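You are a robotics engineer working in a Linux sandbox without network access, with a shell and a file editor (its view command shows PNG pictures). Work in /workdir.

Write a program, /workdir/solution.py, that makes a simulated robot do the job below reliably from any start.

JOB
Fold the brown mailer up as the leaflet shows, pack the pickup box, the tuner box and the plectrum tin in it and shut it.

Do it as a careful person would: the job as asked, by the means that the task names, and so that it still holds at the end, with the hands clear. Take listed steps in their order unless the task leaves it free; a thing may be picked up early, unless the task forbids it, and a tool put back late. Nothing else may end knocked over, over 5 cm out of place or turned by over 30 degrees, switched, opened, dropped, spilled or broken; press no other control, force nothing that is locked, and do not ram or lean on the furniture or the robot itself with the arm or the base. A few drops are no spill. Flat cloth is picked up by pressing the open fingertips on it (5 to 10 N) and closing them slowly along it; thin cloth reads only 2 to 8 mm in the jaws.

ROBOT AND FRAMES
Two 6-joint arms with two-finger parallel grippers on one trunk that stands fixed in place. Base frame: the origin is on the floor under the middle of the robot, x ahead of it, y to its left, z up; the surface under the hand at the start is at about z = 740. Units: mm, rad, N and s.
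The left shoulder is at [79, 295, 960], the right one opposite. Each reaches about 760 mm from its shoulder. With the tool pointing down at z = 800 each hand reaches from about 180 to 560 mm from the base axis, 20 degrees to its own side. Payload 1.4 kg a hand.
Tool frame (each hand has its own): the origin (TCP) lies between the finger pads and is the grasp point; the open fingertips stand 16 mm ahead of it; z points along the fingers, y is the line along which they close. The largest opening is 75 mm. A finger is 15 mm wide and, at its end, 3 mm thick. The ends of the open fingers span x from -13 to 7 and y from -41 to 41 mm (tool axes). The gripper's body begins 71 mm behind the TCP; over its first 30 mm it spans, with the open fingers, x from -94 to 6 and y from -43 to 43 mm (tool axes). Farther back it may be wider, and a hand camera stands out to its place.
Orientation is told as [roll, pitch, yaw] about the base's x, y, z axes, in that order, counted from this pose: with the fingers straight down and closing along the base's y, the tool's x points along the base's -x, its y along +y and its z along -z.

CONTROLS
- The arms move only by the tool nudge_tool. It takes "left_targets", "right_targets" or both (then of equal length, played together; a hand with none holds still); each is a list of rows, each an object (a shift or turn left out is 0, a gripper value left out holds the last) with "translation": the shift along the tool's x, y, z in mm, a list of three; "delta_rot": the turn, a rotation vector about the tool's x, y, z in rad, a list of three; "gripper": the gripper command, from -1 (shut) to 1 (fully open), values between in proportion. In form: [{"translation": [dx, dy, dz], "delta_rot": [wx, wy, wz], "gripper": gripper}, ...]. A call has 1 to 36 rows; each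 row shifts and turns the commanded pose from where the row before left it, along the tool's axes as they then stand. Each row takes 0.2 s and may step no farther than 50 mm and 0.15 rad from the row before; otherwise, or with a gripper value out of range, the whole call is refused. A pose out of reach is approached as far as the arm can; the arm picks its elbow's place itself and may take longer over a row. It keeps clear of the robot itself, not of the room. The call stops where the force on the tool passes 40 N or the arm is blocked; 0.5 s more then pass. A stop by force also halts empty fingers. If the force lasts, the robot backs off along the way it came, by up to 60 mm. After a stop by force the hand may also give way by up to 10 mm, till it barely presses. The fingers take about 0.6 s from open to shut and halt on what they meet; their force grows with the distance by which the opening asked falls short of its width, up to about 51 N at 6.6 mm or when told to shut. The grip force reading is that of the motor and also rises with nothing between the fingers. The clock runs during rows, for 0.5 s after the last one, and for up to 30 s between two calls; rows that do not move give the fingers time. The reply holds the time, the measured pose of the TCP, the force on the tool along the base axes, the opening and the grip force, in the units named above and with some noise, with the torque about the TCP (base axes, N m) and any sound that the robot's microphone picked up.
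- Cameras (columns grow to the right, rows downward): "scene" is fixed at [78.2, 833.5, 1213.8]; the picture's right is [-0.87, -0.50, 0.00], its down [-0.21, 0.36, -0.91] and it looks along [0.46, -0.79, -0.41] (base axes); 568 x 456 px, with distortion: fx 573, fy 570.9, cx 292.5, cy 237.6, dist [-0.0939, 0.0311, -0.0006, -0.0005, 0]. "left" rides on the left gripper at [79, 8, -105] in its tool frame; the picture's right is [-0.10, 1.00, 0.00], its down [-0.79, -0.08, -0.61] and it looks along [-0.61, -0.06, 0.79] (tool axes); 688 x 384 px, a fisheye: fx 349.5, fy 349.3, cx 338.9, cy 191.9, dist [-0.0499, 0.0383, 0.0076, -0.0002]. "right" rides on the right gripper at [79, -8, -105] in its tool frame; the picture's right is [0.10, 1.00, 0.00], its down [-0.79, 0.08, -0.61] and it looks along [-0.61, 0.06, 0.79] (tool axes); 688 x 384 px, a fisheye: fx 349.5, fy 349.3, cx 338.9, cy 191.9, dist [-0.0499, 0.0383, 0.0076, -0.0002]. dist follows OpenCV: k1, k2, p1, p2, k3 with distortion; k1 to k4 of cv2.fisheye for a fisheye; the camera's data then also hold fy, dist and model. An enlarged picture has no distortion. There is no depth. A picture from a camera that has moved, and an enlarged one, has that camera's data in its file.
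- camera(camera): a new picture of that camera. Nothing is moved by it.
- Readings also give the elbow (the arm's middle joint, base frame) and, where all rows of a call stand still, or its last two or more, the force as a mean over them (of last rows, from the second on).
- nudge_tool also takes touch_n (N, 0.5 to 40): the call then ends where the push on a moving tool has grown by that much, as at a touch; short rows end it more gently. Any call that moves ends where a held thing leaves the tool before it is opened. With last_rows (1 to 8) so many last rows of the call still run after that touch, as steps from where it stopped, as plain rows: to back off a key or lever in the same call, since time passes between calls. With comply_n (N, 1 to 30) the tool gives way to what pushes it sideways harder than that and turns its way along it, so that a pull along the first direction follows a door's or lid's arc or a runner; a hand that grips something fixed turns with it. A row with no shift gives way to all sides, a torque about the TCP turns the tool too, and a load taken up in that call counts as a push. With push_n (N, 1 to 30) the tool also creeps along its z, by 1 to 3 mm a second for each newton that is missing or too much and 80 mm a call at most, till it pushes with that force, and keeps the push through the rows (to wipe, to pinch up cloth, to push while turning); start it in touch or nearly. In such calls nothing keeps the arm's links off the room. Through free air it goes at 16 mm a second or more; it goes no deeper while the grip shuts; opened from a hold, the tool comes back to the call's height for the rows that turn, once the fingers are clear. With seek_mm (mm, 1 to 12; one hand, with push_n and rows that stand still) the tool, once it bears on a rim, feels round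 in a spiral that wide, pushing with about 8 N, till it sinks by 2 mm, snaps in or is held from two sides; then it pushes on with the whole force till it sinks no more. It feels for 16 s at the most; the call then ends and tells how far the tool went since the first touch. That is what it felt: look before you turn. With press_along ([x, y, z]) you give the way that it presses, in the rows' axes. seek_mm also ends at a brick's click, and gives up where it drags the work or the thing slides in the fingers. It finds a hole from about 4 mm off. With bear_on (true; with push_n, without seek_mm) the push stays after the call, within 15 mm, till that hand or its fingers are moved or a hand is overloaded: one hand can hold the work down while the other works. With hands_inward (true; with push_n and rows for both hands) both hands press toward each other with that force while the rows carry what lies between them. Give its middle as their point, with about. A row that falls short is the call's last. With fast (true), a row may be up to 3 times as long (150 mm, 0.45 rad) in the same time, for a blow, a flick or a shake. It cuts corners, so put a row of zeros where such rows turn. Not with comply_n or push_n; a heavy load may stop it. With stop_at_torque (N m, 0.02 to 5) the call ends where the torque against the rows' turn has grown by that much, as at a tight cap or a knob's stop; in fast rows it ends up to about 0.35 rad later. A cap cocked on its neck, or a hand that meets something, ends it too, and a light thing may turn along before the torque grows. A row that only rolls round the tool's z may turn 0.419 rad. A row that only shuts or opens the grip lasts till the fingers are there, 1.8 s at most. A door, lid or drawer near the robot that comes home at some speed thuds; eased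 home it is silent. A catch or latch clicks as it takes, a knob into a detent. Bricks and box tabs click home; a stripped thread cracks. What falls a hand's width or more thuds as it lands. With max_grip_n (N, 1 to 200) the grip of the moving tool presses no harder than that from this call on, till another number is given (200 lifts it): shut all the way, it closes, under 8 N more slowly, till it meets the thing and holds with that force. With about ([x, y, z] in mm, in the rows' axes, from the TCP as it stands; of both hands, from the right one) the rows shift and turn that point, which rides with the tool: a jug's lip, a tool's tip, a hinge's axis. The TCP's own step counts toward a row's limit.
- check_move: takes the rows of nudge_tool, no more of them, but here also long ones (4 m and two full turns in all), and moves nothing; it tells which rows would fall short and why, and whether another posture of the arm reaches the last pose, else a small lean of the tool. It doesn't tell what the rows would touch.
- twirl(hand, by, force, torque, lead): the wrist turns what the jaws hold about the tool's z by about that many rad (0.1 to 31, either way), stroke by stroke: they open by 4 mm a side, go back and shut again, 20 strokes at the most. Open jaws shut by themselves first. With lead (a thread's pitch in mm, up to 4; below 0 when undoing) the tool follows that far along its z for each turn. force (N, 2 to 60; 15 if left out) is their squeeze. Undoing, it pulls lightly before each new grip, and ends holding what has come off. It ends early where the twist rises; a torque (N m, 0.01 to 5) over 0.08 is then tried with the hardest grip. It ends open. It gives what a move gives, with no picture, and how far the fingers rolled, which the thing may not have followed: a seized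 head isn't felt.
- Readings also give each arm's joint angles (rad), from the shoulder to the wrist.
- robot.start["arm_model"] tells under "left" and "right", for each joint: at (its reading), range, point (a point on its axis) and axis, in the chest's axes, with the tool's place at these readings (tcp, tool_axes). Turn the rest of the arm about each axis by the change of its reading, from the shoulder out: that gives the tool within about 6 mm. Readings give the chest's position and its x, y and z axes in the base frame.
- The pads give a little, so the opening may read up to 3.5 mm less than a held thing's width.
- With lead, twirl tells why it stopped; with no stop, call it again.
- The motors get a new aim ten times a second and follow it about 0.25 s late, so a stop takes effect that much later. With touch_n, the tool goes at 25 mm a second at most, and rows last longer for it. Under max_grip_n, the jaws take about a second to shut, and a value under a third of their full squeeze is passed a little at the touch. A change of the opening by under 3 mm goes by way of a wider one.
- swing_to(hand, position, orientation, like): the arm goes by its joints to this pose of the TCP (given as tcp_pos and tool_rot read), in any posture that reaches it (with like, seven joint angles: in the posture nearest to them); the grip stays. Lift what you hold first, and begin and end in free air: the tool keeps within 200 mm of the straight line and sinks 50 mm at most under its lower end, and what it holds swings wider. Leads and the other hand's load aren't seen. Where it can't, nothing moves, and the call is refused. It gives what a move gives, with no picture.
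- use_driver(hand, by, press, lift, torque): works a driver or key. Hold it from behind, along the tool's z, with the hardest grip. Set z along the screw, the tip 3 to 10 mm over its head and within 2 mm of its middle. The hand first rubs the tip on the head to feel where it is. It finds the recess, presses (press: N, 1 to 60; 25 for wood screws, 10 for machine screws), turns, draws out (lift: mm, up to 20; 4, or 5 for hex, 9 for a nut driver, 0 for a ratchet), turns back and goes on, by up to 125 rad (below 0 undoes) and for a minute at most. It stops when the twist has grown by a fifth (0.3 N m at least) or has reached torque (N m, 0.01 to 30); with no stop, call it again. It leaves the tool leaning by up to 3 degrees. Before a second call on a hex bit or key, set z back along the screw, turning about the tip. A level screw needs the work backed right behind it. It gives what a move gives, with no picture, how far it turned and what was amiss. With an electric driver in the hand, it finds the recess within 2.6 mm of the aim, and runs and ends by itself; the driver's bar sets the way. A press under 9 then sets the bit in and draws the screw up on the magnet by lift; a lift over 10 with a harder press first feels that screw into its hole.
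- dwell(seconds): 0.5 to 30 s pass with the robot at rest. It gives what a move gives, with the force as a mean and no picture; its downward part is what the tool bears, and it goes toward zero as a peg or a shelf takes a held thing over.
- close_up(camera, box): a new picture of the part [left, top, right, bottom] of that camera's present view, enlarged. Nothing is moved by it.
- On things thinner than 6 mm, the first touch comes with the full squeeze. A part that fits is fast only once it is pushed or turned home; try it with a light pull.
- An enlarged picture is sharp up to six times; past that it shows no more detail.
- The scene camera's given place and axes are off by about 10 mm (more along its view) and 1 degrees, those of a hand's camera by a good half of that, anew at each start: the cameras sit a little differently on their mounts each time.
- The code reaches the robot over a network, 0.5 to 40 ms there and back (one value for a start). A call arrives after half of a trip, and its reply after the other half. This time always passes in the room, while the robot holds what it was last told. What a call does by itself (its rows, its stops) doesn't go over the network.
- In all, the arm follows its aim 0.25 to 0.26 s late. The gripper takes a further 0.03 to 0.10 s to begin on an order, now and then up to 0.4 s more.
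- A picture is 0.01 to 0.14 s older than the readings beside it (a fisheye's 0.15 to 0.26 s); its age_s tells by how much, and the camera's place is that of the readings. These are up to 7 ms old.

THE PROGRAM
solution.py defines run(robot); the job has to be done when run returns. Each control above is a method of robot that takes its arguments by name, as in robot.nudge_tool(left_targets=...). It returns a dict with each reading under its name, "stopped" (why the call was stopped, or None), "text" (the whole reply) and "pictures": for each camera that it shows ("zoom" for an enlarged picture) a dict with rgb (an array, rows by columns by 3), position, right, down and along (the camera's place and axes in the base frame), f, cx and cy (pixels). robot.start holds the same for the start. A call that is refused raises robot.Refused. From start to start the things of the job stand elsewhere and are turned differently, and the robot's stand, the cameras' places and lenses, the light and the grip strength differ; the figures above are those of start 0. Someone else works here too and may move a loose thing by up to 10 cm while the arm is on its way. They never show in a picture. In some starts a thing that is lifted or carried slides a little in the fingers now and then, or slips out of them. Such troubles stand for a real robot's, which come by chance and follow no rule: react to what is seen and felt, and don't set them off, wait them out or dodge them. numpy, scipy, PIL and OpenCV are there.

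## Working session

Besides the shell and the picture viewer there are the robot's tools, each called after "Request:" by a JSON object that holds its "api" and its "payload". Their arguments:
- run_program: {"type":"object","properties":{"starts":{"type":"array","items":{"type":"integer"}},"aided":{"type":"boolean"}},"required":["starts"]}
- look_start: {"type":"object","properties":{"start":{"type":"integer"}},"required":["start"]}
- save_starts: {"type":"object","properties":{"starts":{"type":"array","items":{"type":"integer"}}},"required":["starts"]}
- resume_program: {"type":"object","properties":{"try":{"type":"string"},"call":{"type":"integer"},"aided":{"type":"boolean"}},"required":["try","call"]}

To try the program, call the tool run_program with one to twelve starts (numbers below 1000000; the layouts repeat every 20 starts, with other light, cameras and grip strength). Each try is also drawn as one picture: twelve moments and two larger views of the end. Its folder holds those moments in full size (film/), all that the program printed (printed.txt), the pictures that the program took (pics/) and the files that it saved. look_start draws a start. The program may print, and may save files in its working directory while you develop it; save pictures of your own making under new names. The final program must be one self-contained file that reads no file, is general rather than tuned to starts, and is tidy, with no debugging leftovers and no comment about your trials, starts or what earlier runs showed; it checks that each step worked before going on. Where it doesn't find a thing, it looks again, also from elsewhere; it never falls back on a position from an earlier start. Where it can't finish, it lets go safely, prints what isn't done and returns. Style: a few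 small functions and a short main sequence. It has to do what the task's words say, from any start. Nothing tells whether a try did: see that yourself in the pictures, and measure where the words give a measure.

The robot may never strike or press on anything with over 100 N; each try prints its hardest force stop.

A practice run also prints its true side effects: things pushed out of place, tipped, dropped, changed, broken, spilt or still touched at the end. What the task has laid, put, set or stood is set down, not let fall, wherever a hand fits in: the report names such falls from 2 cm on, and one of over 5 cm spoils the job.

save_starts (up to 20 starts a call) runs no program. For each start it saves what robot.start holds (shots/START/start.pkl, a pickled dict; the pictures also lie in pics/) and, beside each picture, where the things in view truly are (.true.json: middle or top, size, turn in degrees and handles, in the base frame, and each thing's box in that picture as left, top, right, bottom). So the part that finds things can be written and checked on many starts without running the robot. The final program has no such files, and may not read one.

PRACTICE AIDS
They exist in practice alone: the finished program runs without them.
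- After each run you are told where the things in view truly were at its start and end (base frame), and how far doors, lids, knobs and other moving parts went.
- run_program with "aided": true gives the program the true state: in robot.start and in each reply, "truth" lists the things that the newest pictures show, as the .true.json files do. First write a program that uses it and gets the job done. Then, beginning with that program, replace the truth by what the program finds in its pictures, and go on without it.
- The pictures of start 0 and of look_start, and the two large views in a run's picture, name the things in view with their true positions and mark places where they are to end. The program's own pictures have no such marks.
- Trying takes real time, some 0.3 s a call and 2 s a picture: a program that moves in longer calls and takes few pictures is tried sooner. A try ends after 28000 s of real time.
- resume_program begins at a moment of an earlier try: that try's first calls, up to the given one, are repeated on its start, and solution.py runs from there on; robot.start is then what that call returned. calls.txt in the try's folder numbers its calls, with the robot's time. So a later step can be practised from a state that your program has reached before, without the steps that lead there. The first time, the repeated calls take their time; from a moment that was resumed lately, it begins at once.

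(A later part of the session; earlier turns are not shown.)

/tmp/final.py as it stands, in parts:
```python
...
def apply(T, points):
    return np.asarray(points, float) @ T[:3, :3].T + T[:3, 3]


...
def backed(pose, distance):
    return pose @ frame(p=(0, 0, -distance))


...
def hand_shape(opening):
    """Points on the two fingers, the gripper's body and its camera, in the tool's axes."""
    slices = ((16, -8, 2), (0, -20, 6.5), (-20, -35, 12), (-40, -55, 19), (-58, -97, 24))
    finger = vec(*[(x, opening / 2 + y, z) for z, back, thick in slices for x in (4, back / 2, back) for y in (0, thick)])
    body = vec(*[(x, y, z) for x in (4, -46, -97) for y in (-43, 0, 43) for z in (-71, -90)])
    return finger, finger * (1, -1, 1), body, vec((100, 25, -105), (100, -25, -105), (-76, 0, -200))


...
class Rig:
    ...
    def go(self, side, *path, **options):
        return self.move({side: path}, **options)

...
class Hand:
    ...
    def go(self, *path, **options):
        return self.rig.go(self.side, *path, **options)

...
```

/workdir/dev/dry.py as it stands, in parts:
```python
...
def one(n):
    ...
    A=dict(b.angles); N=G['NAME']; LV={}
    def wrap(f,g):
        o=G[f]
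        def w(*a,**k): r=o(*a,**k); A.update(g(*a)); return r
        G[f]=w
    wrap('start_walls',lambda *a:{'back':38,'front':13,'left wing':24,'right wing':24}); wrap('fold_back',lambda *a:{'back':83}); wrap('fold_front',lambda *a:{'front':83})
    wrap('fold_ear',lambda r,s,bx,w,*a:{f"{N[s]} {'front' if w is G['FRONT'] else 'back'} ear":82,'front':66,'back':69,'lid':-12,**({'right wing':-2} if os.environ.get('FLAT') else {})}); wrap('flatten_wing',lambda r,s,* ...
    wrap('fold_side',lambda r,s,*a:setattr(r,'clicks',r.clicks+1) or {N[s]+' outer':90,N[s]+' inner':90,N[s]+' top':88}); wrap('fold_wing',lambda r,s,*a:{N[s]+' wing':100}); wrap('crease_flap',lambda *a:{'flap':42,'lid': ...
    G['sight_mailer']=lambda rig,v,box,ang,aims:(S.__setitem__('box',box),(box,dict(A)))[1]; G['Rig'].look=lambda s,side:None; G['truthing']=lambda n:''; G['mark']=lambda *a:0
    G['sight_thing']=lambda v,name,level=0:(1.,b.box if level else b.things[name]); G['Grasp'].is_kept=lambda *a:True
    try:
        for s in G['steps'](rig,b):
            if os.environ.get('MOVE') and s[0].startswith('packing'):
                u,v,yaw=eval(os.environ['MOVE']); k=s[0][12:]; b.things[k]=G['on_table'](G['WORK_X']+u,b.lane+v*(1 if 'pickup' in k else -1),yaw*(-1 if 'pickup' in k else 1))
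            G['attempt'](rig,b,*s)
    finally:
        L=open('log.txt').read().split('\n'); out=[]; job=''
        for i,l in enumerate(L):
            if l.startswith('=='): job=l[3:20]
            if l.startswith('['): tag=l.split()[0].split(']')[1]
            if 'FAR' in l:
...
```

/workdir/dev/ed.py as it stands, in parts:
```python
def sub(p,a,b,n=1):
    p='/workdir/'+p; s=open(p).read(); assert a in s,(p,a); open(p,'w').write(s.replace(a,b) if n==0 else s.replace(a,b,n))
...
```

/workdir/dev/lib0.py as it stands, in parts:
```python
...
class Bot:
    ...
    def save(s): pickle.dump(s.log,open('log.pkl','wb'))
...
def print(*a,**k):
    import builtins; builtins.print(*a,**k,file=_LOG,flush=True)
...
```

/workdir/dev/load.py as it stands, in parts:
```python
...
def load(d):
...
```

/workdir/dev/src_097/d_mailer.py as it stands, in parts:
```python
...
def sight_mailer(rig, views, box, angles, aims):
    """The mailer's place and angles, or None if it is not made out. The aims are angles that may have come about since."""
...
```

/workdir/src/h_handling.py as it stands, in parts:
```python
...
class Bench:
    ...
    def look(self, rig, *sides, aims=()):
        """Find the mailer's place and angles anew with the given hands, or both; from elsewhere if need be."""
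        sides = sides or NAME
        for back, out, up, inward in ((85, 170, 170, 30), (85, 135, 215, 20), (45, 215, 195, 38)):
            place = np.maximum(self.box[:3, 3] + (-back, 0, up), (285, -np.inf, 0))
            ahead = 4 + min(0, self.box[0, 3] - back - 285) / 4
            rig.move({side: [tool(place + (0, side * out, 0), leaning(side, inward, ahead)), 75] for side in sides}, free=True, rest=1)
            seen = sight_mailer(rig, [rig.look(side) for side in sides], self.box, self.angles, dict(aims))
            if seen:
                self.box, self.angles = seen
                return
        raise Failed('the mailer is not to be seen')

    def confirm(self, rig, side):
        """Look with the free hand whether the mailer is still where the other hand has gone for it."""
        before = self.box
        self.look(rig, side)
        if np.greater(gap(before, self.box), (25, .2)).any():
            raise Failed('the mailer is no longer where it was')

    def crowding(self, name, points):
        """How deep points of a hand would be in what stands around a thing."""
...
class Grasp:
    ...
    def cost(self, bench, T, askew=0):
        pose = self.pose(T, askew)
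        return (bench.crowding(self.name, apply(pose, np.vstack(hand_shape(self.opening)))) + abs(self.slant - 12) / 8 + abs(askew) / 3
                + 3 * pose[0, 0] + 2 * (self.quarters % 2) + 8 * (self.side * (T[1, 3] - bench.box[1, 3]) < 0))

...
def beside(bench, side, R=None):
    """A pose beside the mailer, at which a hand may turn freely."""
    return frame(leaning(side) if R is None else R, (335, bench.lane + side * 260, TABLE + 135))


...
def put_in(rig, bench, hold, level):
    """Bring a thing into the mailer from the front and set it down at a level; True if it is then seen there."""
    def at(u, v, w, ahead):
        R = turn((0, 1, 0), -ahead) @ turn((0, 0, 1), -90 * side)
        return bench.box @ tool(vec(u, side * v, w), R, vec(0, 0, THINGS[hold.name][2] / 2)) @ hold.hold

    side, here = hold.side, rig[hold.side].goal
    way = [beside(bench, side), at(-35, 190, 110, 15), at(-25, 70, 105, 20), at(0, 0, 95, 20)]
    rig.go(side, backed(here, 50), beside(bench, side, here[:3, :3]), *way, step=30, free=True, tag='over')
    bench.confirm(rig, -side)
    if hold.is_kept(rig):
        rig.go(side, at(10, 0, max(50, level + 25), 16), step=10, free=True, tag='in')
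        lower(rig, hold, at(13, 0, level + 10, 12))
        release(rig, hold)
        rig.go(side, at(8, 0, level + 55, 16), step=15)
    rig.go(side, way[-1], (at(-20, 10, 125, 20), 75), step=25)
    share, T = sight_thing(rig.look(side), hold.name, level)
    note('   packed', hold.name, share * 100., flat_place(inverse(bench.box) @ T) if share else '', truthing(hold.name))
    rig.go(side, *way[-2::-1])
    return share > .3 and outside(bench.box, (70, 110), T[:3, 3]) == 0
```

```bash
cd /workdir && cp -r src dev/src_098 && cp solution.py dev/final_098.py; ls runs/098_start411007 runs/098_start411007/pics | tail -40; tail -50 runs/098_start411007/calls.txt | cut -c1-200
```

```text
401_right.json
401_right.png
409_left.json
409_left.png
417_right.json
417_right.png
422_left.json
422_left.png
424_right.json
424_right.png
428_right.json
428_right.png
431_right.json
431_right.png
441_right.json
441_right.png
446_right.json
446_right.png
449_right.json
449_right.png
457_left.json
457_left.png
460_left.json
460_left.png
463_left.json
463_left.png
472_right.json
472_right.png
484_left.json
484_left.png
486_right.json
486_right.png
489_left.json
489_left.png
491_right.json
491_right.png
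495_left.json
495_left.png
497_right.json
497_right.png
405 877.0 s nudge_tool
406 879.1 s nudge_tool
407 880.3 s dwell
408 880.3 s camera
409 888.1 s nudge_tool
410 889.4 s dwell
411 889.4 s camera
412 897.6 s nudge_tool
413 898.8 s dwell
414 898.8 s camera
415 908.5 s nudge_tool
416 911.7 s nudge_tool
417 913.9 s nudge_tool
418 915.4 s nudge_tool
419 916.7 s nudge_tool
420 917.6 s nudge_tool
421 918.8 s dwell
422 918.9 s camera
423 920.9 s nudge_tool
424 921.6 s nudge_tool
425 922.6 s nudge_tool
426 923.3 s nudge_tool
427 925.0 s nudge_tool
428 925.7 s nudge_tool
429 926.9 s nudge_tool
430 927.6 s nudge_tool
431 929.3 s nudge_tool
432 931.5 s nudge_tool
433 932.7 s dwell
434 932.7 s camera
435 933.9 s dwell
436 933.9 s camera
437 947.9 s nudge_tool
438 949.1 s dwell
439 949.1 s camera
440 950.3 s dwell
441 950.3 s camera
442 964.6 s nudge_tool
443 965.8 s dwell
444 965.8 s camera
445 967.0 s dwell
446 967.0 s camera
447 979.7 s nudge_tool
448 980.6 s nudge_tool
449 981.4 s nudge_tool
450 983.1 s nudge_tool
451 983.8 s nudge_tool
452 985.0 s nudge_tool
453 985.7 s nudge_tool
454 987.4 s nudge_tool
```

View /workdir/runs/098_start411007/film.png

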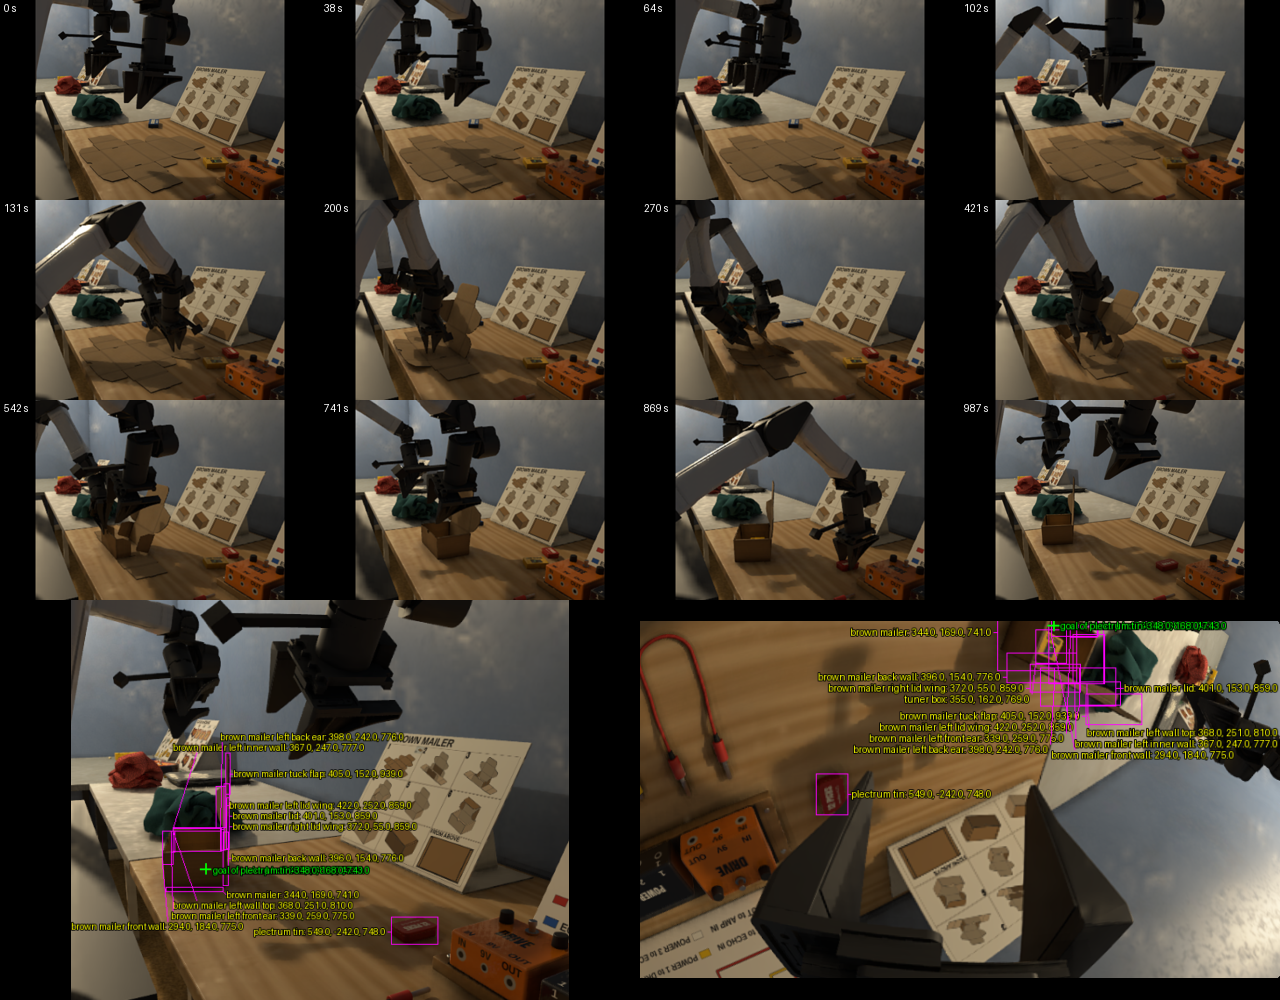

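```bash
cd /workdir && cat src/d_mailer.py
```

```text
# ---------------------------------------------------------------- the mailer while it is folded

def blank_map():
    """The flat blank in cells of 1 mm, each with its panel's number, or -1."""
    cells = np.full((420, 480), -1, 'i1')
    for k, (*_, outline) in enumerate(PANELS.values()):
        cv2.fillPoly(cells, [np.int32(vec(*outline) + (125, 240))[:, ::-1]], k)
    return cells


def panel_at(u, v, cells=blank_map()):
    return cells[np.clip(u + 125.5, 0, 419).astype(int), np.clip(v + 240.5, 0, 479).astype(int)]


def card_edges():
    """Points along all cut edges and creases: their panels, places and directions, and whether they lie on a crease."""
    rows = []
    for k, (*_, outline) in enumerate(PANELS.values()):
        for point, normal in zip(*spread(zip(outline, np.roll(outline, -1, 0)), 7, CARD / 2)):
            beyond = panel_at(*point[:2] + 2 * normal[:2] * np.sign(normal[:2] @ (point[:2] - np.mean(outline, 0))))
            if beyond < 0 or PARENTS[beyond] != k:
                rows.append((k, point.astype('f4'), np.cross(normal, (0, 0, 1)).astype('f4'), beyond == PARENTS[k]))
    return map(np.array, zip(*rows))


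OWNERS, POINTS, WAYS, ON_CREASE = card_edges()
BENDS = {'floor': (0, 0), 'front': (-4, 120), 'back': (-4, 120), 'lid': (-20, 100), 'flap': (-4, 120), 'ear': (-24, 128),
         'outer': (0, 96), 'top': (0, 92), 'inner': (0, 92), 'wing': (-72, 176)}
LEAST, MOST = vec(*[BENDS[name.split()[-1]] for name in PANELS]).T


class Edges:
    """How much each pixel of a view looks like an edge of card, for each of twelve directions."""

    def __init__(self, rig, view):
        self.view, self.clear, other = view, view.clear(), rig.arms[-view.arm.side]
        *fingers, body, wrist = hand_shape(other.width)
        for part in (*fingers, np.vstack([body, wrist, (-44, 45, -260), (-44, -45, -260)])):
            cv2.fillConvexPoly(self.clear, cv2.convexHull(view.pixels(apply(other.pose, part)).astype('i4')), 0)
        self.clear[[0, -1]] = self.clear[:, [0, -1]] = 0
        w, r = view.tints()
        brown = cv2.erode(((abs(w - .1) < .3) & (abs(r - .03) < .14)).astype('f4'), np.ones((3, 3)))
        brown = cv2.dilate(brown, np.ones((9, 9)))
        (light_y, light_x), (warmth_y, warmth_x) = np.gradient(view.light / .06), np.gradient(view.warmth / .04)
        xx, yy, xy = (cv2.Sobel(view.light / .08, -1, *order) for order in ((2, 0), (0, 2), (1, 1)))
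        y, x = np.mgrid[-4:5, -4:5]
        self.maps = np.zeros((12, *w.shape), 'f4')
        for k in range(12):
            c, s = float(cos(15 * k)), float(sin(15 * k))
            line = np.exp(-(x * c + y * s) ** 2 / 12.5) * np.maximum(1 - abs(y * c - x * s), 0)
            across = c * light_y - s * light_x, c * warmth_y - s * warmth_x, s * s * xx + c * c * yy - 2 * s * c * xy
            energy = sum(cv2.filter2D(image, -1, line / line.sum()) ** 2 for image in across)
            energy = cv2.GaussianBlur(energy / (1 + energy), (0, 0), .8)
            self.maps[k] = (energy - .8 * cv2.blur(energy, (15, 15))) * brown

    def shown(self, box, angles):
        """For each row of angles: the places and directions of the edge points, and how well the camera sees each."""
        moves, panels = folded(angles), np.arange(len(PANELS))[:, None]
        R, t = moves[..., :3, :3], moves[..., :3, 3]
        eyes = np.einsum('hkij,hki->hkj', R, apply(inverse(box), self.view.pose[:3, 3]).astype('f4') - t)
        sight = eyes[:, OWNERS] - POINTS
        on_face = POINTS + np.sign(sight) * np.float32([0, 0, CARD / 2])
        points = np.einsum('hnij,hnj->hni', R[:, OWNERS], on_face) + t[:, OWNERS]
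        u, v, w = np.moveaxis((points[:, None] - t[:, :, None]) @ R, -1, 0)
        share = (CARD / 2 - w) / (eyes[..., 2:] - w + 1e-9)
        met = panel_at(u + share * (eyes[..., :1] - u), v + share * (eyes[..., 1:2] - v))
        hidden = ((met == panels) & (OWNERS != panels) & (share > .003) & (share < 1)).any(1)
        facing = np.clip(8 * abs(sight[..., 2]) / np.linalg.norm(sight, axis=2), .3, 1)
        return points, np.einsum('hnij,nj->hni', R[:, OWNERS], WAYS), ~hidden * np.where(ON_CREASE, 1, facing)

    def match(self, points, ways, weights, bar=.1):
        """How far each row of edge points, given in the room, does better on the picture's edges than the bar."""
        px = self.view.pixels(points)
        dx, dy = np.moveaxis(self.view.pixels(points + ways) - px, -1, 0)
        x, y = np.moveaxis(np.clip(px + .5, 0, np.subtract(self.clear.shape[::-1], 1)).astype(int), -1, 0)
        direction = np.round(np.arctan2(dy, dx) * 12 / np.pi).astype(int) % 12
        return ((self.maps[direction, y, x] - bar) * self.clear[y, x] * weights * np.minimum(np.hypot(dx, dy), 1.2)).sum(-1)


def merits(pictures, box, rows, bar=.1):
    shown = (picture.shown(box, rows) for picture in pictures)
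    return sum(picture.match(apply(box, points), ways @ box[:3, :3].T, weights, bar)
               for picture, (points, ways, weights) in zip(pictures, shown))


def best_place(pictures, box, angles, reach, step, spin):
    """The place near the given one at which a mailer with these angles fits the pictures best."""
    shifts = grid(*[np.arange(-reach, reach + .1, step)] * 2, 0).reshape(-1, 1, 3)
    shown, found = [picture.shown(box, angles[None]) for picture in pictures], []
    for yaw in np.arange(-spin, spin + .01, step * 2 / 3):
        T = spun(box, yaw)
        scores = sum(picture.match(apply(T, points[weights > 0]) + shifts, ways[weights > 0] @ T[:3, :3].T, weights[weights > 0])
                     for picture, (points, ways, weights) in zip(pictures, shown))
        found.append((scores.max(), frame(p=shifts[scores.argmax(), 0]) @ T))
    return max(found, key=lambda place: place[0])[1]


def fit_mailer(pictures, box, angles, turns, likely):
    """Make the given turns of creases, and shift the whole, till the model fits the pictures; gives merit, place and angles."""
    for steps, search in ((range(-176, 177, 4), (9, 1.5, 3)), (range(-12, 13, 2), (3, 1, 4 / 3)), (range(-2, 3), (1, .5, 2 / 3))):
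        for ways in turns:
            rows = angles + vec(*product(steps, repeat=len(ways))) @ ways
            rows = rows[np.isfinite(likely(rows))]
            scores = merits(pictures, box, rows) + likely(rows)
            angles = rows[scores.argmax()]
        box = best_place(pictures, box, angles, *search)
    return scores.max(), box, angles


def contents_show(views, box):
    """Whether one of the things is seen through the mailer's mouth."""
    mouth = apply(box, grid(np.arange(-40, 41, 4), np.arange(-68, 69, 4), 70))
    return any(np.nansum(view.sample(coloured(view, name)[0].astype('f4'), mouth)) > 8 for view in views for name in THINGS)


def sight_mailer(rig, views, box, angles, aims):
    """The mailer's place and angles, or None if it is not made out. The aims are angles that may have come about since."""
    def likely(rows):
        near = np.maximum(*(weight * np.exp(-((rows - start) / 12) ** 2) for weight, start in zip((1, .7), starts)))
        possible = (rows >= LEAST) & (rows <= MOST) & (abs(rows - starts[1]) <= 48 + 200 * turning(*aims))
        return np.where(possible, 2 * near, -np.inf).sum(1) - 60 * is_open * (rows @ turning('back', 'lid') > 165)

    def turning(*names):
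        return np.isin(list(PANELS), names) * 1.0

    pictures, is_open = [Edges(rig, view) for view in views], contents_show(views, box)
    starts = [vec(*{**angles, **changes}.values()) for changes in (aims, {})]
    loose = [name for name in PANELS if name in ('front', 'back', 'lid', 'left wing', 'right wing', *aims) and 'inner' not in name]
    turns = [[turning('lid'), turning('flap')]] if 'flap' in aims else []
    turns += [[turning(name, name.replace('top', 'inner'))] for name in loose] + [[turning('back') - turning('lid')]]
    for search in ((18, 3, 6), (124, 4, 32)):
        _, place, fitted = max((fit_mailer(pictures, best_place(pictures, box, start, *search), start, turns, likely)
                                for start in starts[:1 + bool(aims)]), key=lambda fit: fit[0])
        S['q'] = .1 + .1 * merits(pictures, place, fitted[None])[0] / (merits(pictures, place, fitted[None])[0] - merits(pictures, place, fitted[None], .2)[0]); S.setdefault('qs', []).append(S['q']); S.setdefault('bs', []).append(place)
        if merits(pictures, place, fitted[None], S.get('bar', .24))[0] > 0:
            return place, dict(zip(PANELS, fitted))
    return None
```

```bash
cd /workdir && python3 - <<'E'
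from PIL import Image, ImageDraw
import glob
fs=sorted(glob.glob('runs/098_start411007/pics/*.png'))[-16:]
W,H=516,288
im=Image.new('RGB',(W*4,H*4))
for i,f in enumerate(fs):
    p=Image.open(f).resize((W,H)); ImageDraw.Draw(p).text((4,4),f.split('/')[-1],fill='yellow'); im.paste(p,(i%4*W,i//4*H))
im.save('/tmp/s.png')
E
sed -n '385,416p' runs/098_start411007/calls.txt | tr '\n' ';'; ls runs/098_start411007 runs/098_start411007/film; cat runs/098_start411007/pics/457_left.json
```

```text
385 841.9 s nudge_tool;386 843.1 s nudge_tool;387 846.4 s nudge_tool;388 848.6 s nudge_tool;389 850.2 s nudge_tool;390 851.3 s nudge_tool;391 852.5 s nudge_tool;392 853.7 s dwell;393 853.7 s camera;394 858.5 s nudge_tool;395 859.9 s nudge_tool;396 861.6 s nudge_tool;397 862.8 s dwell;398 862.8 s camera;399 864.2 s nudge_tool;400 865.4 s dwell;401 865.4 s camera;402 867.2 s nudge_tool;403 868.5 s nudge_tool;404 869.6 s nudge_tool;405 877.0 s nudge_tool;406 879.1 s nudge_tool;407 880.3 s dwell;408 880.3 s camera;409 888.1 s nudge_tool;410 889.4 s dwell;411 889.4 s camera;412 897.6 s nudge_tool;413 898.8 s dwell;414 898.8 s camera;415 908.5 s nudge_tool;416 911.7 s nudge_tool;runs/098_start411007:
calls.txt
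film
film.png
pics
printed.txt
solution.py

runs/098_start411007/film:
00_0s.png
01_38s.png
02_64s.png
03_102s.png
04_131s.png
05_200s.png
06_270s.png
07_421s.png
08_542s.png
09_741s.png
10_869s.png
11_987s.png
{"position": [216.6, 247.8, 1002.5], "right": [0.1355, 0.8486, -0.5114], "down": [0.7363, 0.2591, 0.625], "along": [0.6629, -0.4614, -0.5897], "f": 349.5, "cx": 338.9, "cy": 191.9, "fy": 349.3, "dist": [-0.0499, 0.0383, 0.0076, -0.0002], "model": "fisheye", "age_s": 0.205}
```

View /tmp/s.png

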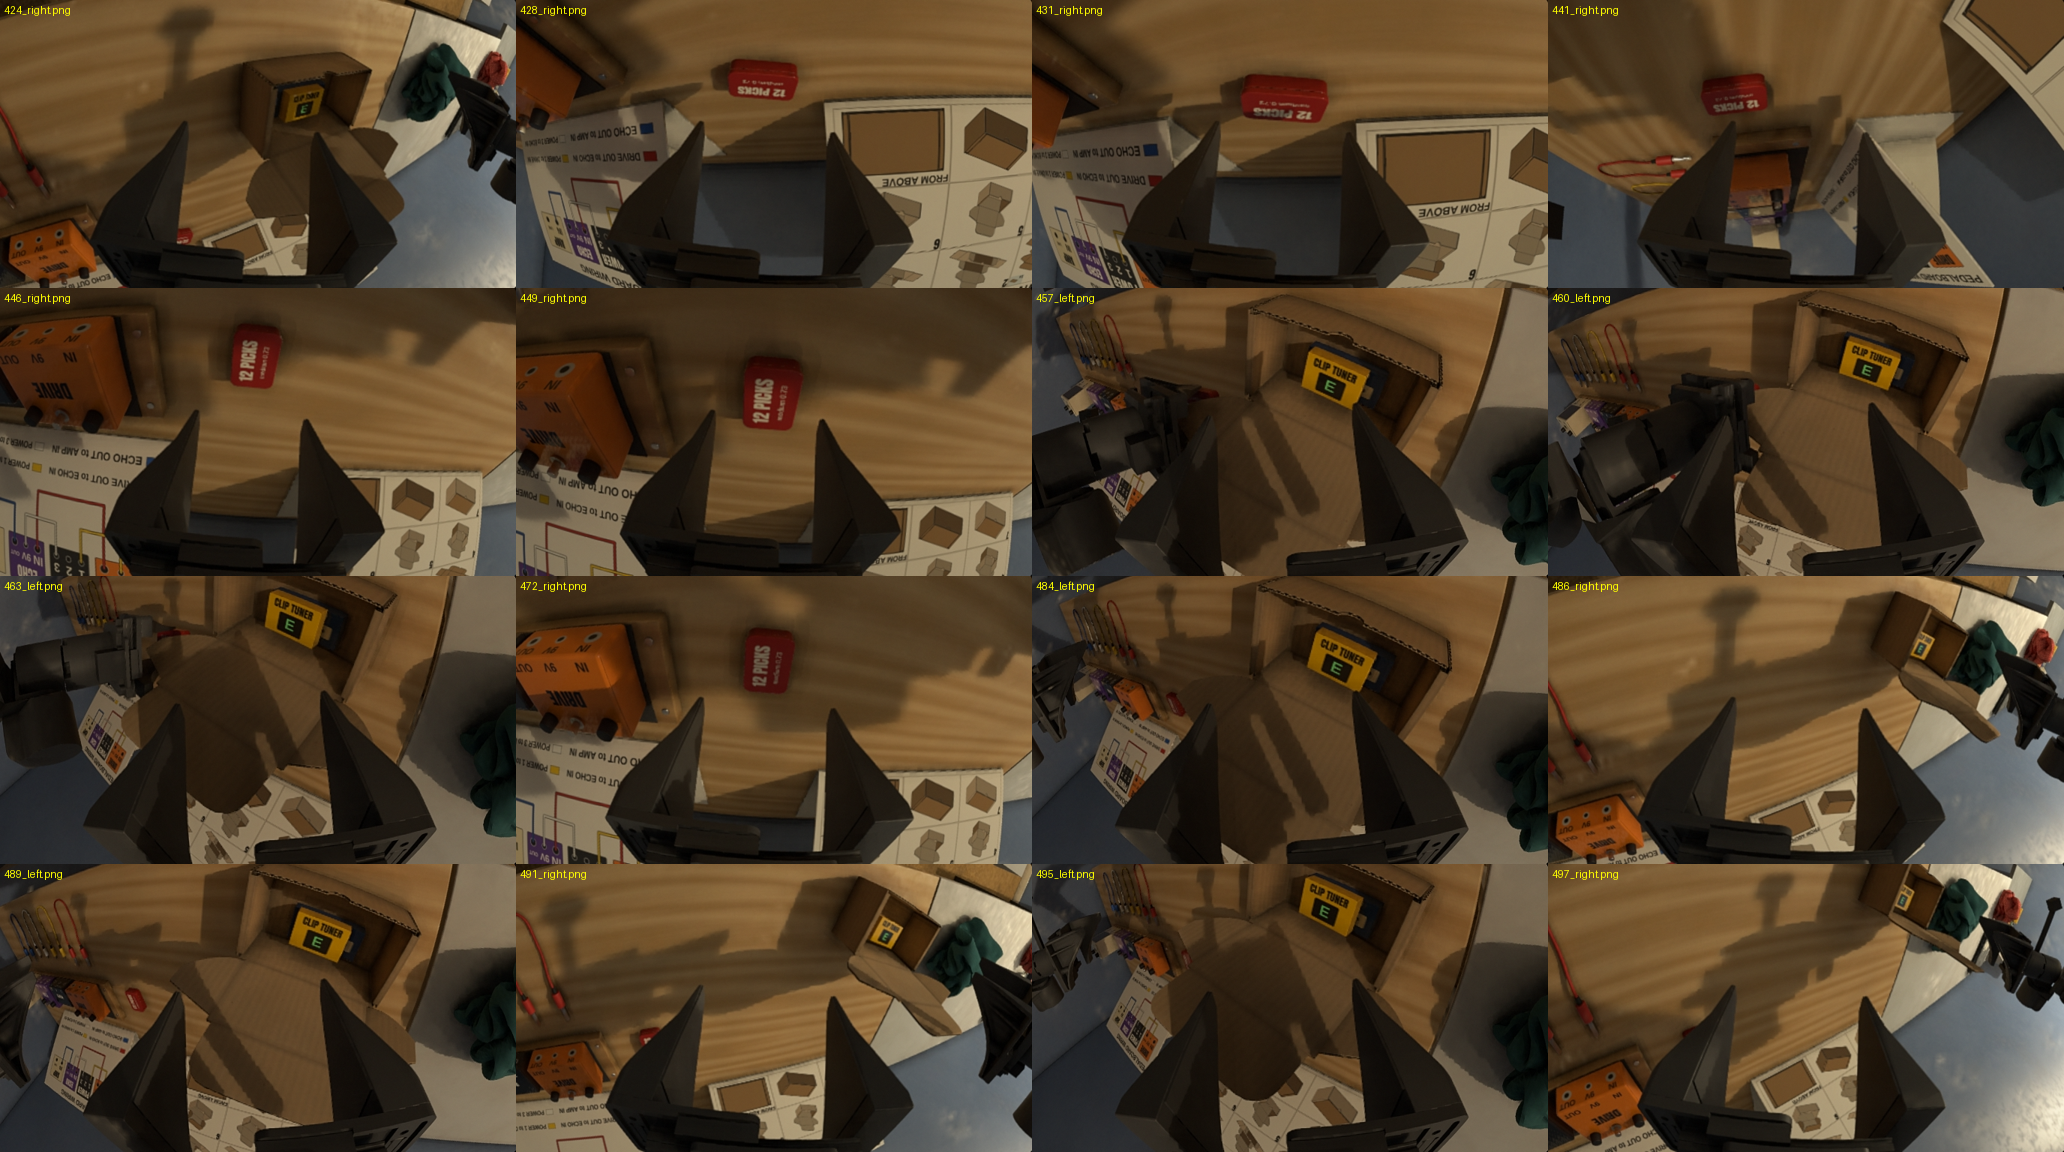

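```bash
cd /workdir && python3 - <<'E'
from PIL import Image, ImageDraw
import glob,json
fs=sorted(glob.glob('runs/098_start411007/film/*.png'))[-3:]
ims=[Image.open(f) for f in fs]; W,H=ims[0].size
im=Image.new('RGB',(W*3,H))
for i,p in enumerate(ims): im.paste(p,(i*W,0))
im.resize((int(W*3*1.2),int(H*1.2))).save('/tmp/s.png')
for f in sorted(glob.glob('runs/098_start411007/pics/*.json'))[-20:]:
    d=json.load(open(f)); print(f.split('/')[-1],d.get('position'),d.get('along'),d.get('right'))
E
grep -n "def hand_shape" -A10 src/*.py; sed -n '365,386p' runs/098_start411007/calls.txt | tr '\n' ';'
```

```text
401_right.json [468.7, -203.1, 889.8] [0.7776, -0.2508, -0.5766] [0.3147, 0.9491, 0.0117]
409_left.json [219.7, 249.6, 1002.3] [0.6638, -0.4679, -0.5835] [0.1439, 0.8455, -0.5142]
417_right.json [332.6, -93.2, 959.9] [0.2037, 0.8054, -0.5566] [-0.9047, -0.0624, -0.4215]
422_left.json [218.1, 246.9, 1002.5] [0.6619, -0.4635, -0.5892] [0.137, 0.8475, -0.5127]
424_right.json [210.0, -220.8, 1001.4] [0.7088, 0.4205, -0.5666] [-0.1258, 0.8655, 0.4849]
428_right.json [498.6, -145.3, 885.1] [0.9309, -0.2449, -0.2709] [0.255, 0.967, 0.0022]
431_right.json [526.3, -156.6, 846.4] [0.9308, -0.2559, -0.2609] [0.2642, 0.9645, -0.0036]
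441_right.json [576.8, -44.5, 903.2] [0.1663, -0.9011, -0.4004] [0.9674, 0.0703, 0.2435]
446_right.json [427.8, -251.2, 934.7] [0.8218, 0.0712, -0.5653] [-0.1012, 0.9946, -0.0219]
449_right.json [428.7, -246.5, 886.7] [0.8133, 0.0541, -0.5793] [-0.0841, 0.9961, -0.025]
457_left.json [216.6, 247.8, 1002.5] [0.6629, -0.4614, -0.5897] [0.1355, 0.8486, -0.5114]
460_left.json [215.2, 194.3, 1057.6] [0.6605, -0.3634, -0.657] [0.1378, 0.9189, -0.3697]
463_left.json [256.8, 305.0, 1016.5] [0.6678, -0.5338, -0.5187] [0.1443, 0.7765, -0.6134]
472_right.json [422.3, -245.5, 925.1] [0.806, 0.054, -0.5894] [-0.0841, 0.9961, -0.0238]
484_left.json [221.0, 247.1, 1004.4] [0.6619, -0.4689, -0.5848] [0.1378, 0.843, -0.5199]
486_right.json [210.6, -221.7, 1003.0] [0.7043, 0.4239, -0.5694] [-0.1273, 0.8645, 0.4861]
489_left.json [215.4, 195.5, 1058.2] [0.6654, -0.3553, -0.6564] [0.1345, 0.9221, -0.3628]
491_right.json [206.4, -164.9, 1058.2] [0.7182, 0.3293, -0.613] [-0.1169, 0.9255, 0.3602]
495_left.json [258.2, 304.6, 1016.0] [0.6631, -0.5374, -0.5211] [0.1371, 0.7716, -0.6212]
497_right.json [248.2, -283.7, 1017.2] [0.7003, 0.4921, -0.5171] [-0.1346, 0.8024, 0.5814]
src/b_arms.py:3:def hand_shape(opening):
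src/b_arms.py-4-    """Points on the two fingers, the gripper's body and its camera, in the tool's axes."""
src/b_arms.py-5-    slices = ((16, -8, 2), (0, -20, 6.5), (-20, -35, 12), (-40, -55, 19), (-58, -97, 24))
src/b_arms.py-6-    finger = vec(*[(x, opening / 2 + y, z) for z, back, thick in slices for x in (4, back / 2, back) for y in (0, thick)])
src/b_arms.py-7-    body = vec(*[(x, y, z) for x in (4, -46, -97) for y in (-43, 0, 43) for z in (-71, -90)])
src/b_arms.py-8-    return finger, finger * (1, -1, 1), body, vec((100, 25, -105), (100, -25, -105), (-76, 0, -200))
src/b_arms.py-9-
src/b_arms.py-10-
src/b_arms.py-11-class Arm:
src/b_arms.py-12-    """One arm: its model, its errors (joint offsets, base, camera mount) and its present aim."""
src/b_arms.py-13-    JOINTS = [0, 1, 3, 4, 5, 6]
365 815.5 s nudge_tool;366 816.6 s nudge_tool;367 817.5 s nudge_tool;368 818.6 s nudge_tool;369 819.9 s dwell;370 819.9 s camera;371 824.6 s nudge_tool;372 826.7 s nudge_tool;373 827.9 s dwell;374 827.9 s camera;375 829.1 s dwell;376 829.1 s camera;377 832.7 s nudge_tool;378 835.0 s nudge_tool;379 836.2 s dwell;380 836.2 s camera;381 837.6 s nudge_tool;382 838.8 s dwell;383 838.8 s camera;384 840.6 s nudge_tool;385 841.9 s nudge_tool;386 843.1 s nudge_tool;
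```

View /tmp/s.png

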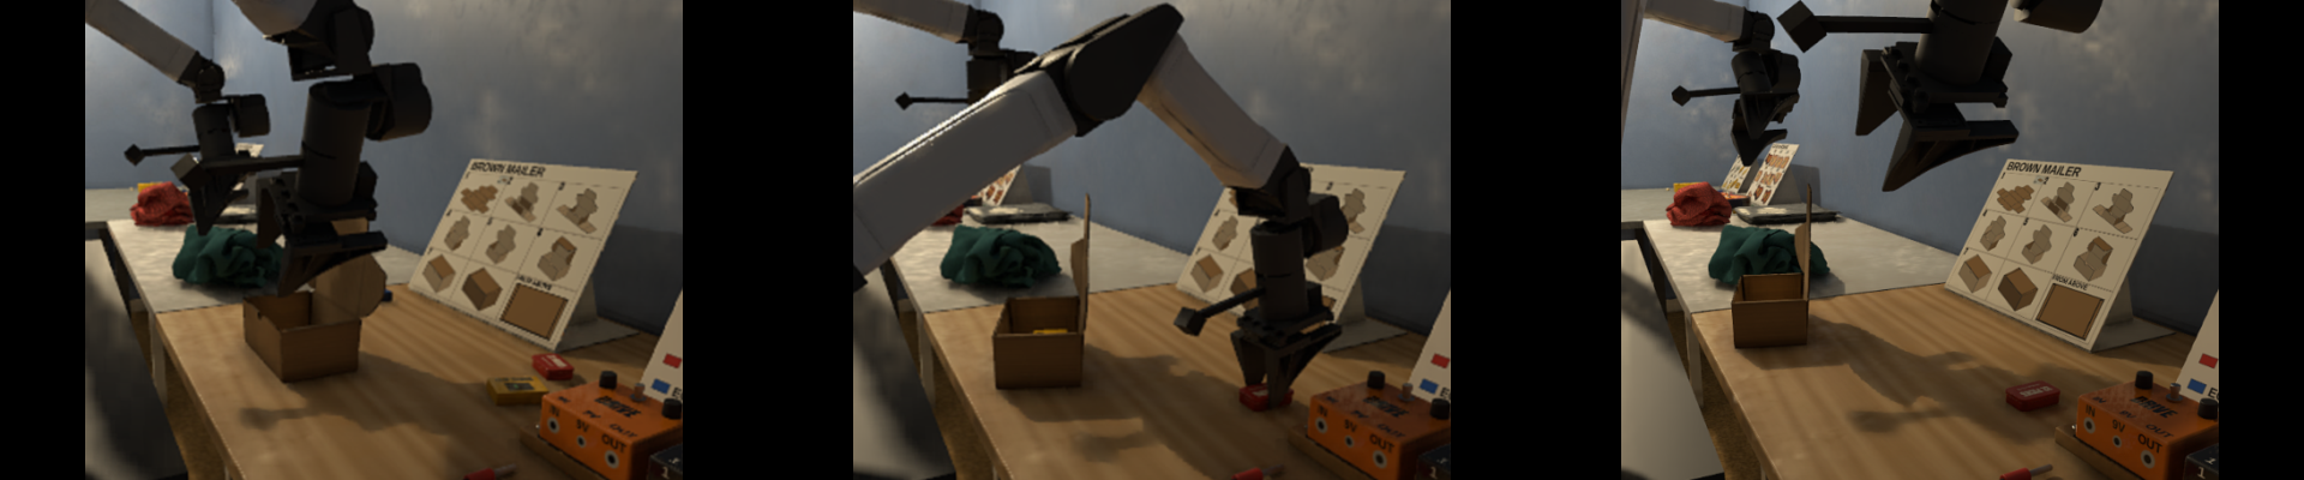

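```bash
cd /workdir && dev/py - <<'E'
from ed import *
f='src/h_handling.py'
sub(f,'''        pose = self.pose(T, askew)
        return (bench.crowding(self.name, apply(pose, np.vstack(hand_shape(self.opening)))) + abs(self.slant - 12) / 8 + abs(askew) / 3
''','''        """How awkward the hold is on a thing at this place, and on the hand's way there and back."""
        pose = self.pose(T, askew)
        hand = apply(pose, np.vstack(hand_shape(self.opening)))
        way = np.linspace(backed(pose, 90), beside(bench, self.side), 8)[:, None, :3, 3] - pose[:3, 3]
        return (bench.crowding(self.name, np.vstack([hand, *hand + way])) + abs(self.slant - 12) / 8 + abs(askew) / 3
''')
sub(f,'''    rig.go(side, backed(here, 50), beside(bench, side, here[:3, :3]), *way, step=30, free=True, tag='over')
    bench.confirm(rig, -side)
''','''    for leg in ((backed(here, 50), beside(bench, side, here[:3, :3]), way[0]), way[1:]):
        rig.go(side, *leg, step=30, free=True, tag='over')
        bench.confirm(rig, -side)
''')
sub(f,'''        for back, out, up, inward in ((85, 170, 170, 30), (85, 135, 215, 20), (45, 215, 195, 38)):
''','''        posts = ((85, 170, 170, 30), (85, 135, 215, 20), (45, 215, 195, 38))
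        for search, (back, out, up, inward) in product(((124, 4, 32), (228, 4, 48)), posts):
''')
sub(f,"self.box, self.angles, dict(aims))","self.box, self.angles, dict(aims), search)")
f='src/d_mailer.py'
sub(f,"def sight_mailer(rig, views, box, angles, aims):","def sight_mailer(rig, views, box, angles, aims, wide_search):")
sub(f,"for search in ((18, 3, 6), (124, 4, 32)):","for search in ((18, 3, 6), wide_search):")
sub('dev/dry.py',"lambda rig,v,box,ang,aims:","lambda rig,v,box,ang,aims,w:")
sub('dev/dry.py',"    try:\n        for s in G['steps']","""    fs=G['free_spot']
    def fs2(rig,b,hold,spare):
        T=fs(rig,b,hold,spare); c=G['apply'](hold.pose(T),(100,0,-105)); G['note']('pick a b SPOT',T[:2,3].round(),'cam',c.round()) if A['back']>45 else 0; return T
    G['free_spot']=fs2
    try:
        for s in G['steps']""")
E
grep -n "sight_mailer" src/*.py dev/e28.py dev/devlib.py dev/final.py | cut -c1-160; dev/mk.sh e28; time (seq 0 19 | PICK=1 OMP_NUM_THREADS=1 xargs -P 2 -n 1 python3 dev/dry.py | sort -n > /tmp/new3.txt); for f in new2 new3; do sed -E 's/; (the|shutting)[^;]*//g; s/ t [0-9]+ calls [0-9]+//' /tmp/$f.txt > /tmp/$f.s; done; paste -d'\n' /tmp/new2.s /tmp/new3.s | uniq -u | cut -c1-260; cat dev/looks.py; sed -n '/^class View/,/^def /p' src/c_views.py | head -40
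```

```text
src/d_mailer.py:116:def sight_mailer(rig, views, box, angles, aims, wide_search):
src/h_handling.py:33:            seen = sight_mailer(rig, [rig.look(side) for side in sides], self.box, self.angles, dict(aims), search)
dev/devlib.py:120:_sight=globals().get('sight_mailer')
dev/devlib.py:121:def sight_mailer(rig,views,box,angles,aims):
0 lane 90 -1 0 0 12 -2.9; r:291,-183,42; 1 0 0 22 1.0; -1 2 0 12 -2.3; -1 0 0 12 -2.9
0 lane 90 -1 0 0 12 -2.9; r:291,-183,42; 1 0 -18 12 8.9; -1 2 0 12 -2.3; -1 0 0 12 -2.9
2 lane 90 -1 0 0 22 -1.5; r:95,-201,43; 1 0 0 22 -0.4; -1 0 0 22 -1.5; -1 2 18 32 6.2
2 lane 90 -1 0 0 22 -1.5; r:95,-201,43; 1 0 0 22 39.6; -1 0 0 22 -1.5; -1 2 18 32 6.2
5 lane -35 -1 3 0 12 -0.9; r:61,-329,42; 1 0 0 22 0.1; l:298,139,43; 1 0 0 22 -1.5; -1 0 0 12 -2.9; -1 0 0 12 -0.7
5 lane -35 -1 3 0 12 -0.9; r:61,-329,42; 1 0 0 22 0.1; l:298,139,43; 1 0 0 22 -1.5; -1 0 0 12 -2.9; -1 0 0 22 0.6
7 lane 20 1 0 0 32 1.3; l:269,264,43; 1 0 0 22 -1.5; -1 2 0 12 -2.7; -1 3 0 32 2.1; r:148,-249,43; -1 0 0 12 -2.9
7 lane 20 1 0 0 32 1.3; l:269,264,43; 1 0 0 22 -1.5; -1 2 0 12 -2.7; -1 3 0 32 7.2; SPOT [ 580. -220.] cam [ 430. -220. 795.]; r:197,-240,43; -1 0 0 12 -0.0
10 lane 65 -1 0 0 22 -1.4; r:255,-219,43; 1 0 -18 12 3.9; -1 0 0 12 -2.8; -1 0 0 22 -1.5
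10 lane 65 -1 0 0 22 -1.4; r:255,-219,43; 1 2 18 12 20.3; -1 0 0 12 -2.8; -1 0 0 22 -1.5
13 lane -70 -1 0 0 12 -2.1; r:373,-172,42; 1 2 0 12 -2.8; l:90,238,42; 1 0 18 12 25.6; -1 0 0 12 -2.9; -1 3 0 0 1.1; r:8,-295,42; -1 2 0 12 -2.9
13 lane -70 -1 0 0 12 -2.1; r:373,-172,42; 1 2 0 12 -2.8; l:90,238,42; 1 0 18 12 25.6; -1 0 0 12 -2.9; -1 3 0 0 1.1; SPOT [ 390. -360.] cam [ 390. -465. 865.]; r:8,-295,42; -1 2 0 12 -2.9
15 lane 60 1 2 0 12 -1.5; l:269,233,42; 1 2 0 12 -2.9; -1 0 0 12 -2.9; -1 3 0 22 0.7; r:138,-258,43; -1 0 0 12 -2.9
15 lane 60 1 2 0 12 -1.5; l:269,233,42; 1 2 0 12 -2.9; -1 0 0 12 -2.9; -1 3 0 22 0.7; SPOT [ 580. -180.] cam [ 440. -180. 819.]; r:196,-240,43; -1 0 -18 22 6.4
16 lane 50 -1 3 0 12 -0.9; r:199,-239,42; 1 0 0 12 -1.2; l:163,216,42; 1 0 0 12 -2.9; -1 0 0 12 -2.9; -1 2 0 12 -1.2
16 lane 50 -1 3 0 12 -0.9; r:199,-239,42; 1 0 0 12 -1.2; l:163,216,42; 1 0 0 12 -2.9; -1 0 0 12 -2.9; -1 0 -18 12 6.3
import sys; sys.path.insert(0,'/workdir/dev')
from pics import *
class Stub: pass
def looks(d):
    f=open(d+'/looks.pkl','rb')
    while 1:
        try: L=pickle.load(f)
        except EOFError: return
        L['name']=d.split('/')[-1].replace('_start','/')+f":{L['views'][0]['n']}"; yield L
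def build(L):
    rig=Stub(); rig.arms={}
    for h,(T,w) in L['hands'].items(): a=rig.arms[h]=Stub(); a.pose,a.width,a.side,a.card=T,w,h,L['card'][h]
    V=[]
    for p in L['views']:
        v=View({**p['picture'],'rgb':cv2.imdecode(p['picture']['rgb'],1)}); v.pose=p['pose']; v.arm=a=rig.arms[p['side']]; v.hand,v.opening=a.pose,a.width; v.seen=p['seen']; V.append(v)
    return rig,V
def bright(im): return np.clip((im/255.)**.75*255*1.1,0,255).astype('u1')
def wire(v,box,ang,im,col=(0,255,0)):
    for n,M in folded1(ang).items():
        o=np.array([(u,w,1.5) for u,w in PANELS[n][3]]); o=np.vstack([np.linspace(a,b,6) for a,b in zip(o,np.roll(o,-1,0))])
        cv2.polylines(im,[np.int32(v.pixels(apply(box@M,o))*8)],True,col,1,cv2.LINE_AA,3)
    return im
def sheet(ims,cols,f=1,out='/tmp/g.png'):
    ims=[cv2.resize(i,None,fx=f,fy=f,interpolation=cv2.INTER_AREA) for i in ims]; ims+=[ims[0]*0]*(-len(ims)%cols)
    Image.fromarray(np.vstack([np.hstack(ims[k:k+cols]) for k in range(0,len(ims),cols)])).save(out)
def short(k): return ''.join(w[0] for w in k.split()) if ' ' in k else k[:2]
def show(a): return ' '.join(f'{short(k)}={v:.0f}' for k,v in a.items() if abs(v)>2)
class View:
    """A picture with its camera's pose and its colour maps."""

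    def __init__(self, picture, arm=None):
        self.picture, self.arm = picture, arm
        axes = np.stack([picture[k] for k in ('right', 'down', 'along')], 1)
        self.pose = self.given = frame(Rotation.from_matrix(axes).as_matrix(), picture['position'])
        if arm:
            self.joints, self.hand, self.opening = arm.joints, arm.pose, arm.width
            self.pose = arm.true_camera(self.joints, self.given)
        log = np.log(cv2.GaussianBlur(picture['rgb'].astype('f4') + 4, (0, 0), .8))
        self.warmth = (log[..., 0] + log[..., 1]) / 2 - log[..., 2]
        self.redness = log[..., 0] - log[..., 1]
        self.light = log.mean(2)

    def pixels(self, points, pose=None):
        p = self.picture
        x, y, z = np.moveaxis(apply(inverse(self.pose if pose is None else pose), points), -1, 0)
        k = p.get('dist')
        if p.get('model') == 'fisheye':
            r = np.hypot(x, y) + 1e-9
            t = np.minimum(np.arctan2(r, z), 1.4)
            scale = t * np.polyval([k[3], k[2], k[1], k[0], 1], t * t) / r
            x, y = x * scale, y * scale
        else:
            x, y = np.clip([x, y] / np.maximum(z, 1e-3), -2, 2)
            if p.get('model') == 'radial':
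                r = x * x + y * y
                scale = np.polyval([k[4], k[1], k[0], 1], r)
                x, y = (x * scale + 2 * k[2] * x * y + k[3] * (r + 2 * x * x),
                        y * scale + 2 * k[3] * x * y + k[2] * (r + 2 * y * y))
        return np.stack([p['cx'] + p['f'] * x, p['cy'] + p.get('fy', p['f']) * y], -1)

    def rays(self, pixels):
        """The directions in which a hand's camera sees pixels."""
        p = self.picture
        K = vec((p['f'], 0, p['cx']), (0, p['fy'], p['cy']), (0, 0, 1))
        flat = cv2.fisheye.undistortPoints(pixels.astype(float)[:, None], K, vec(*p['dist']))[:, 0]
        rays = np.c_[flat, np.ones(len(flat))] @ self.pose[:3, :3].T
        return rays / np.linalg.norm(rays, axis=1)[:, None]
real	1m12.995s
user	2m16.105s
sys	0m1.254s
```

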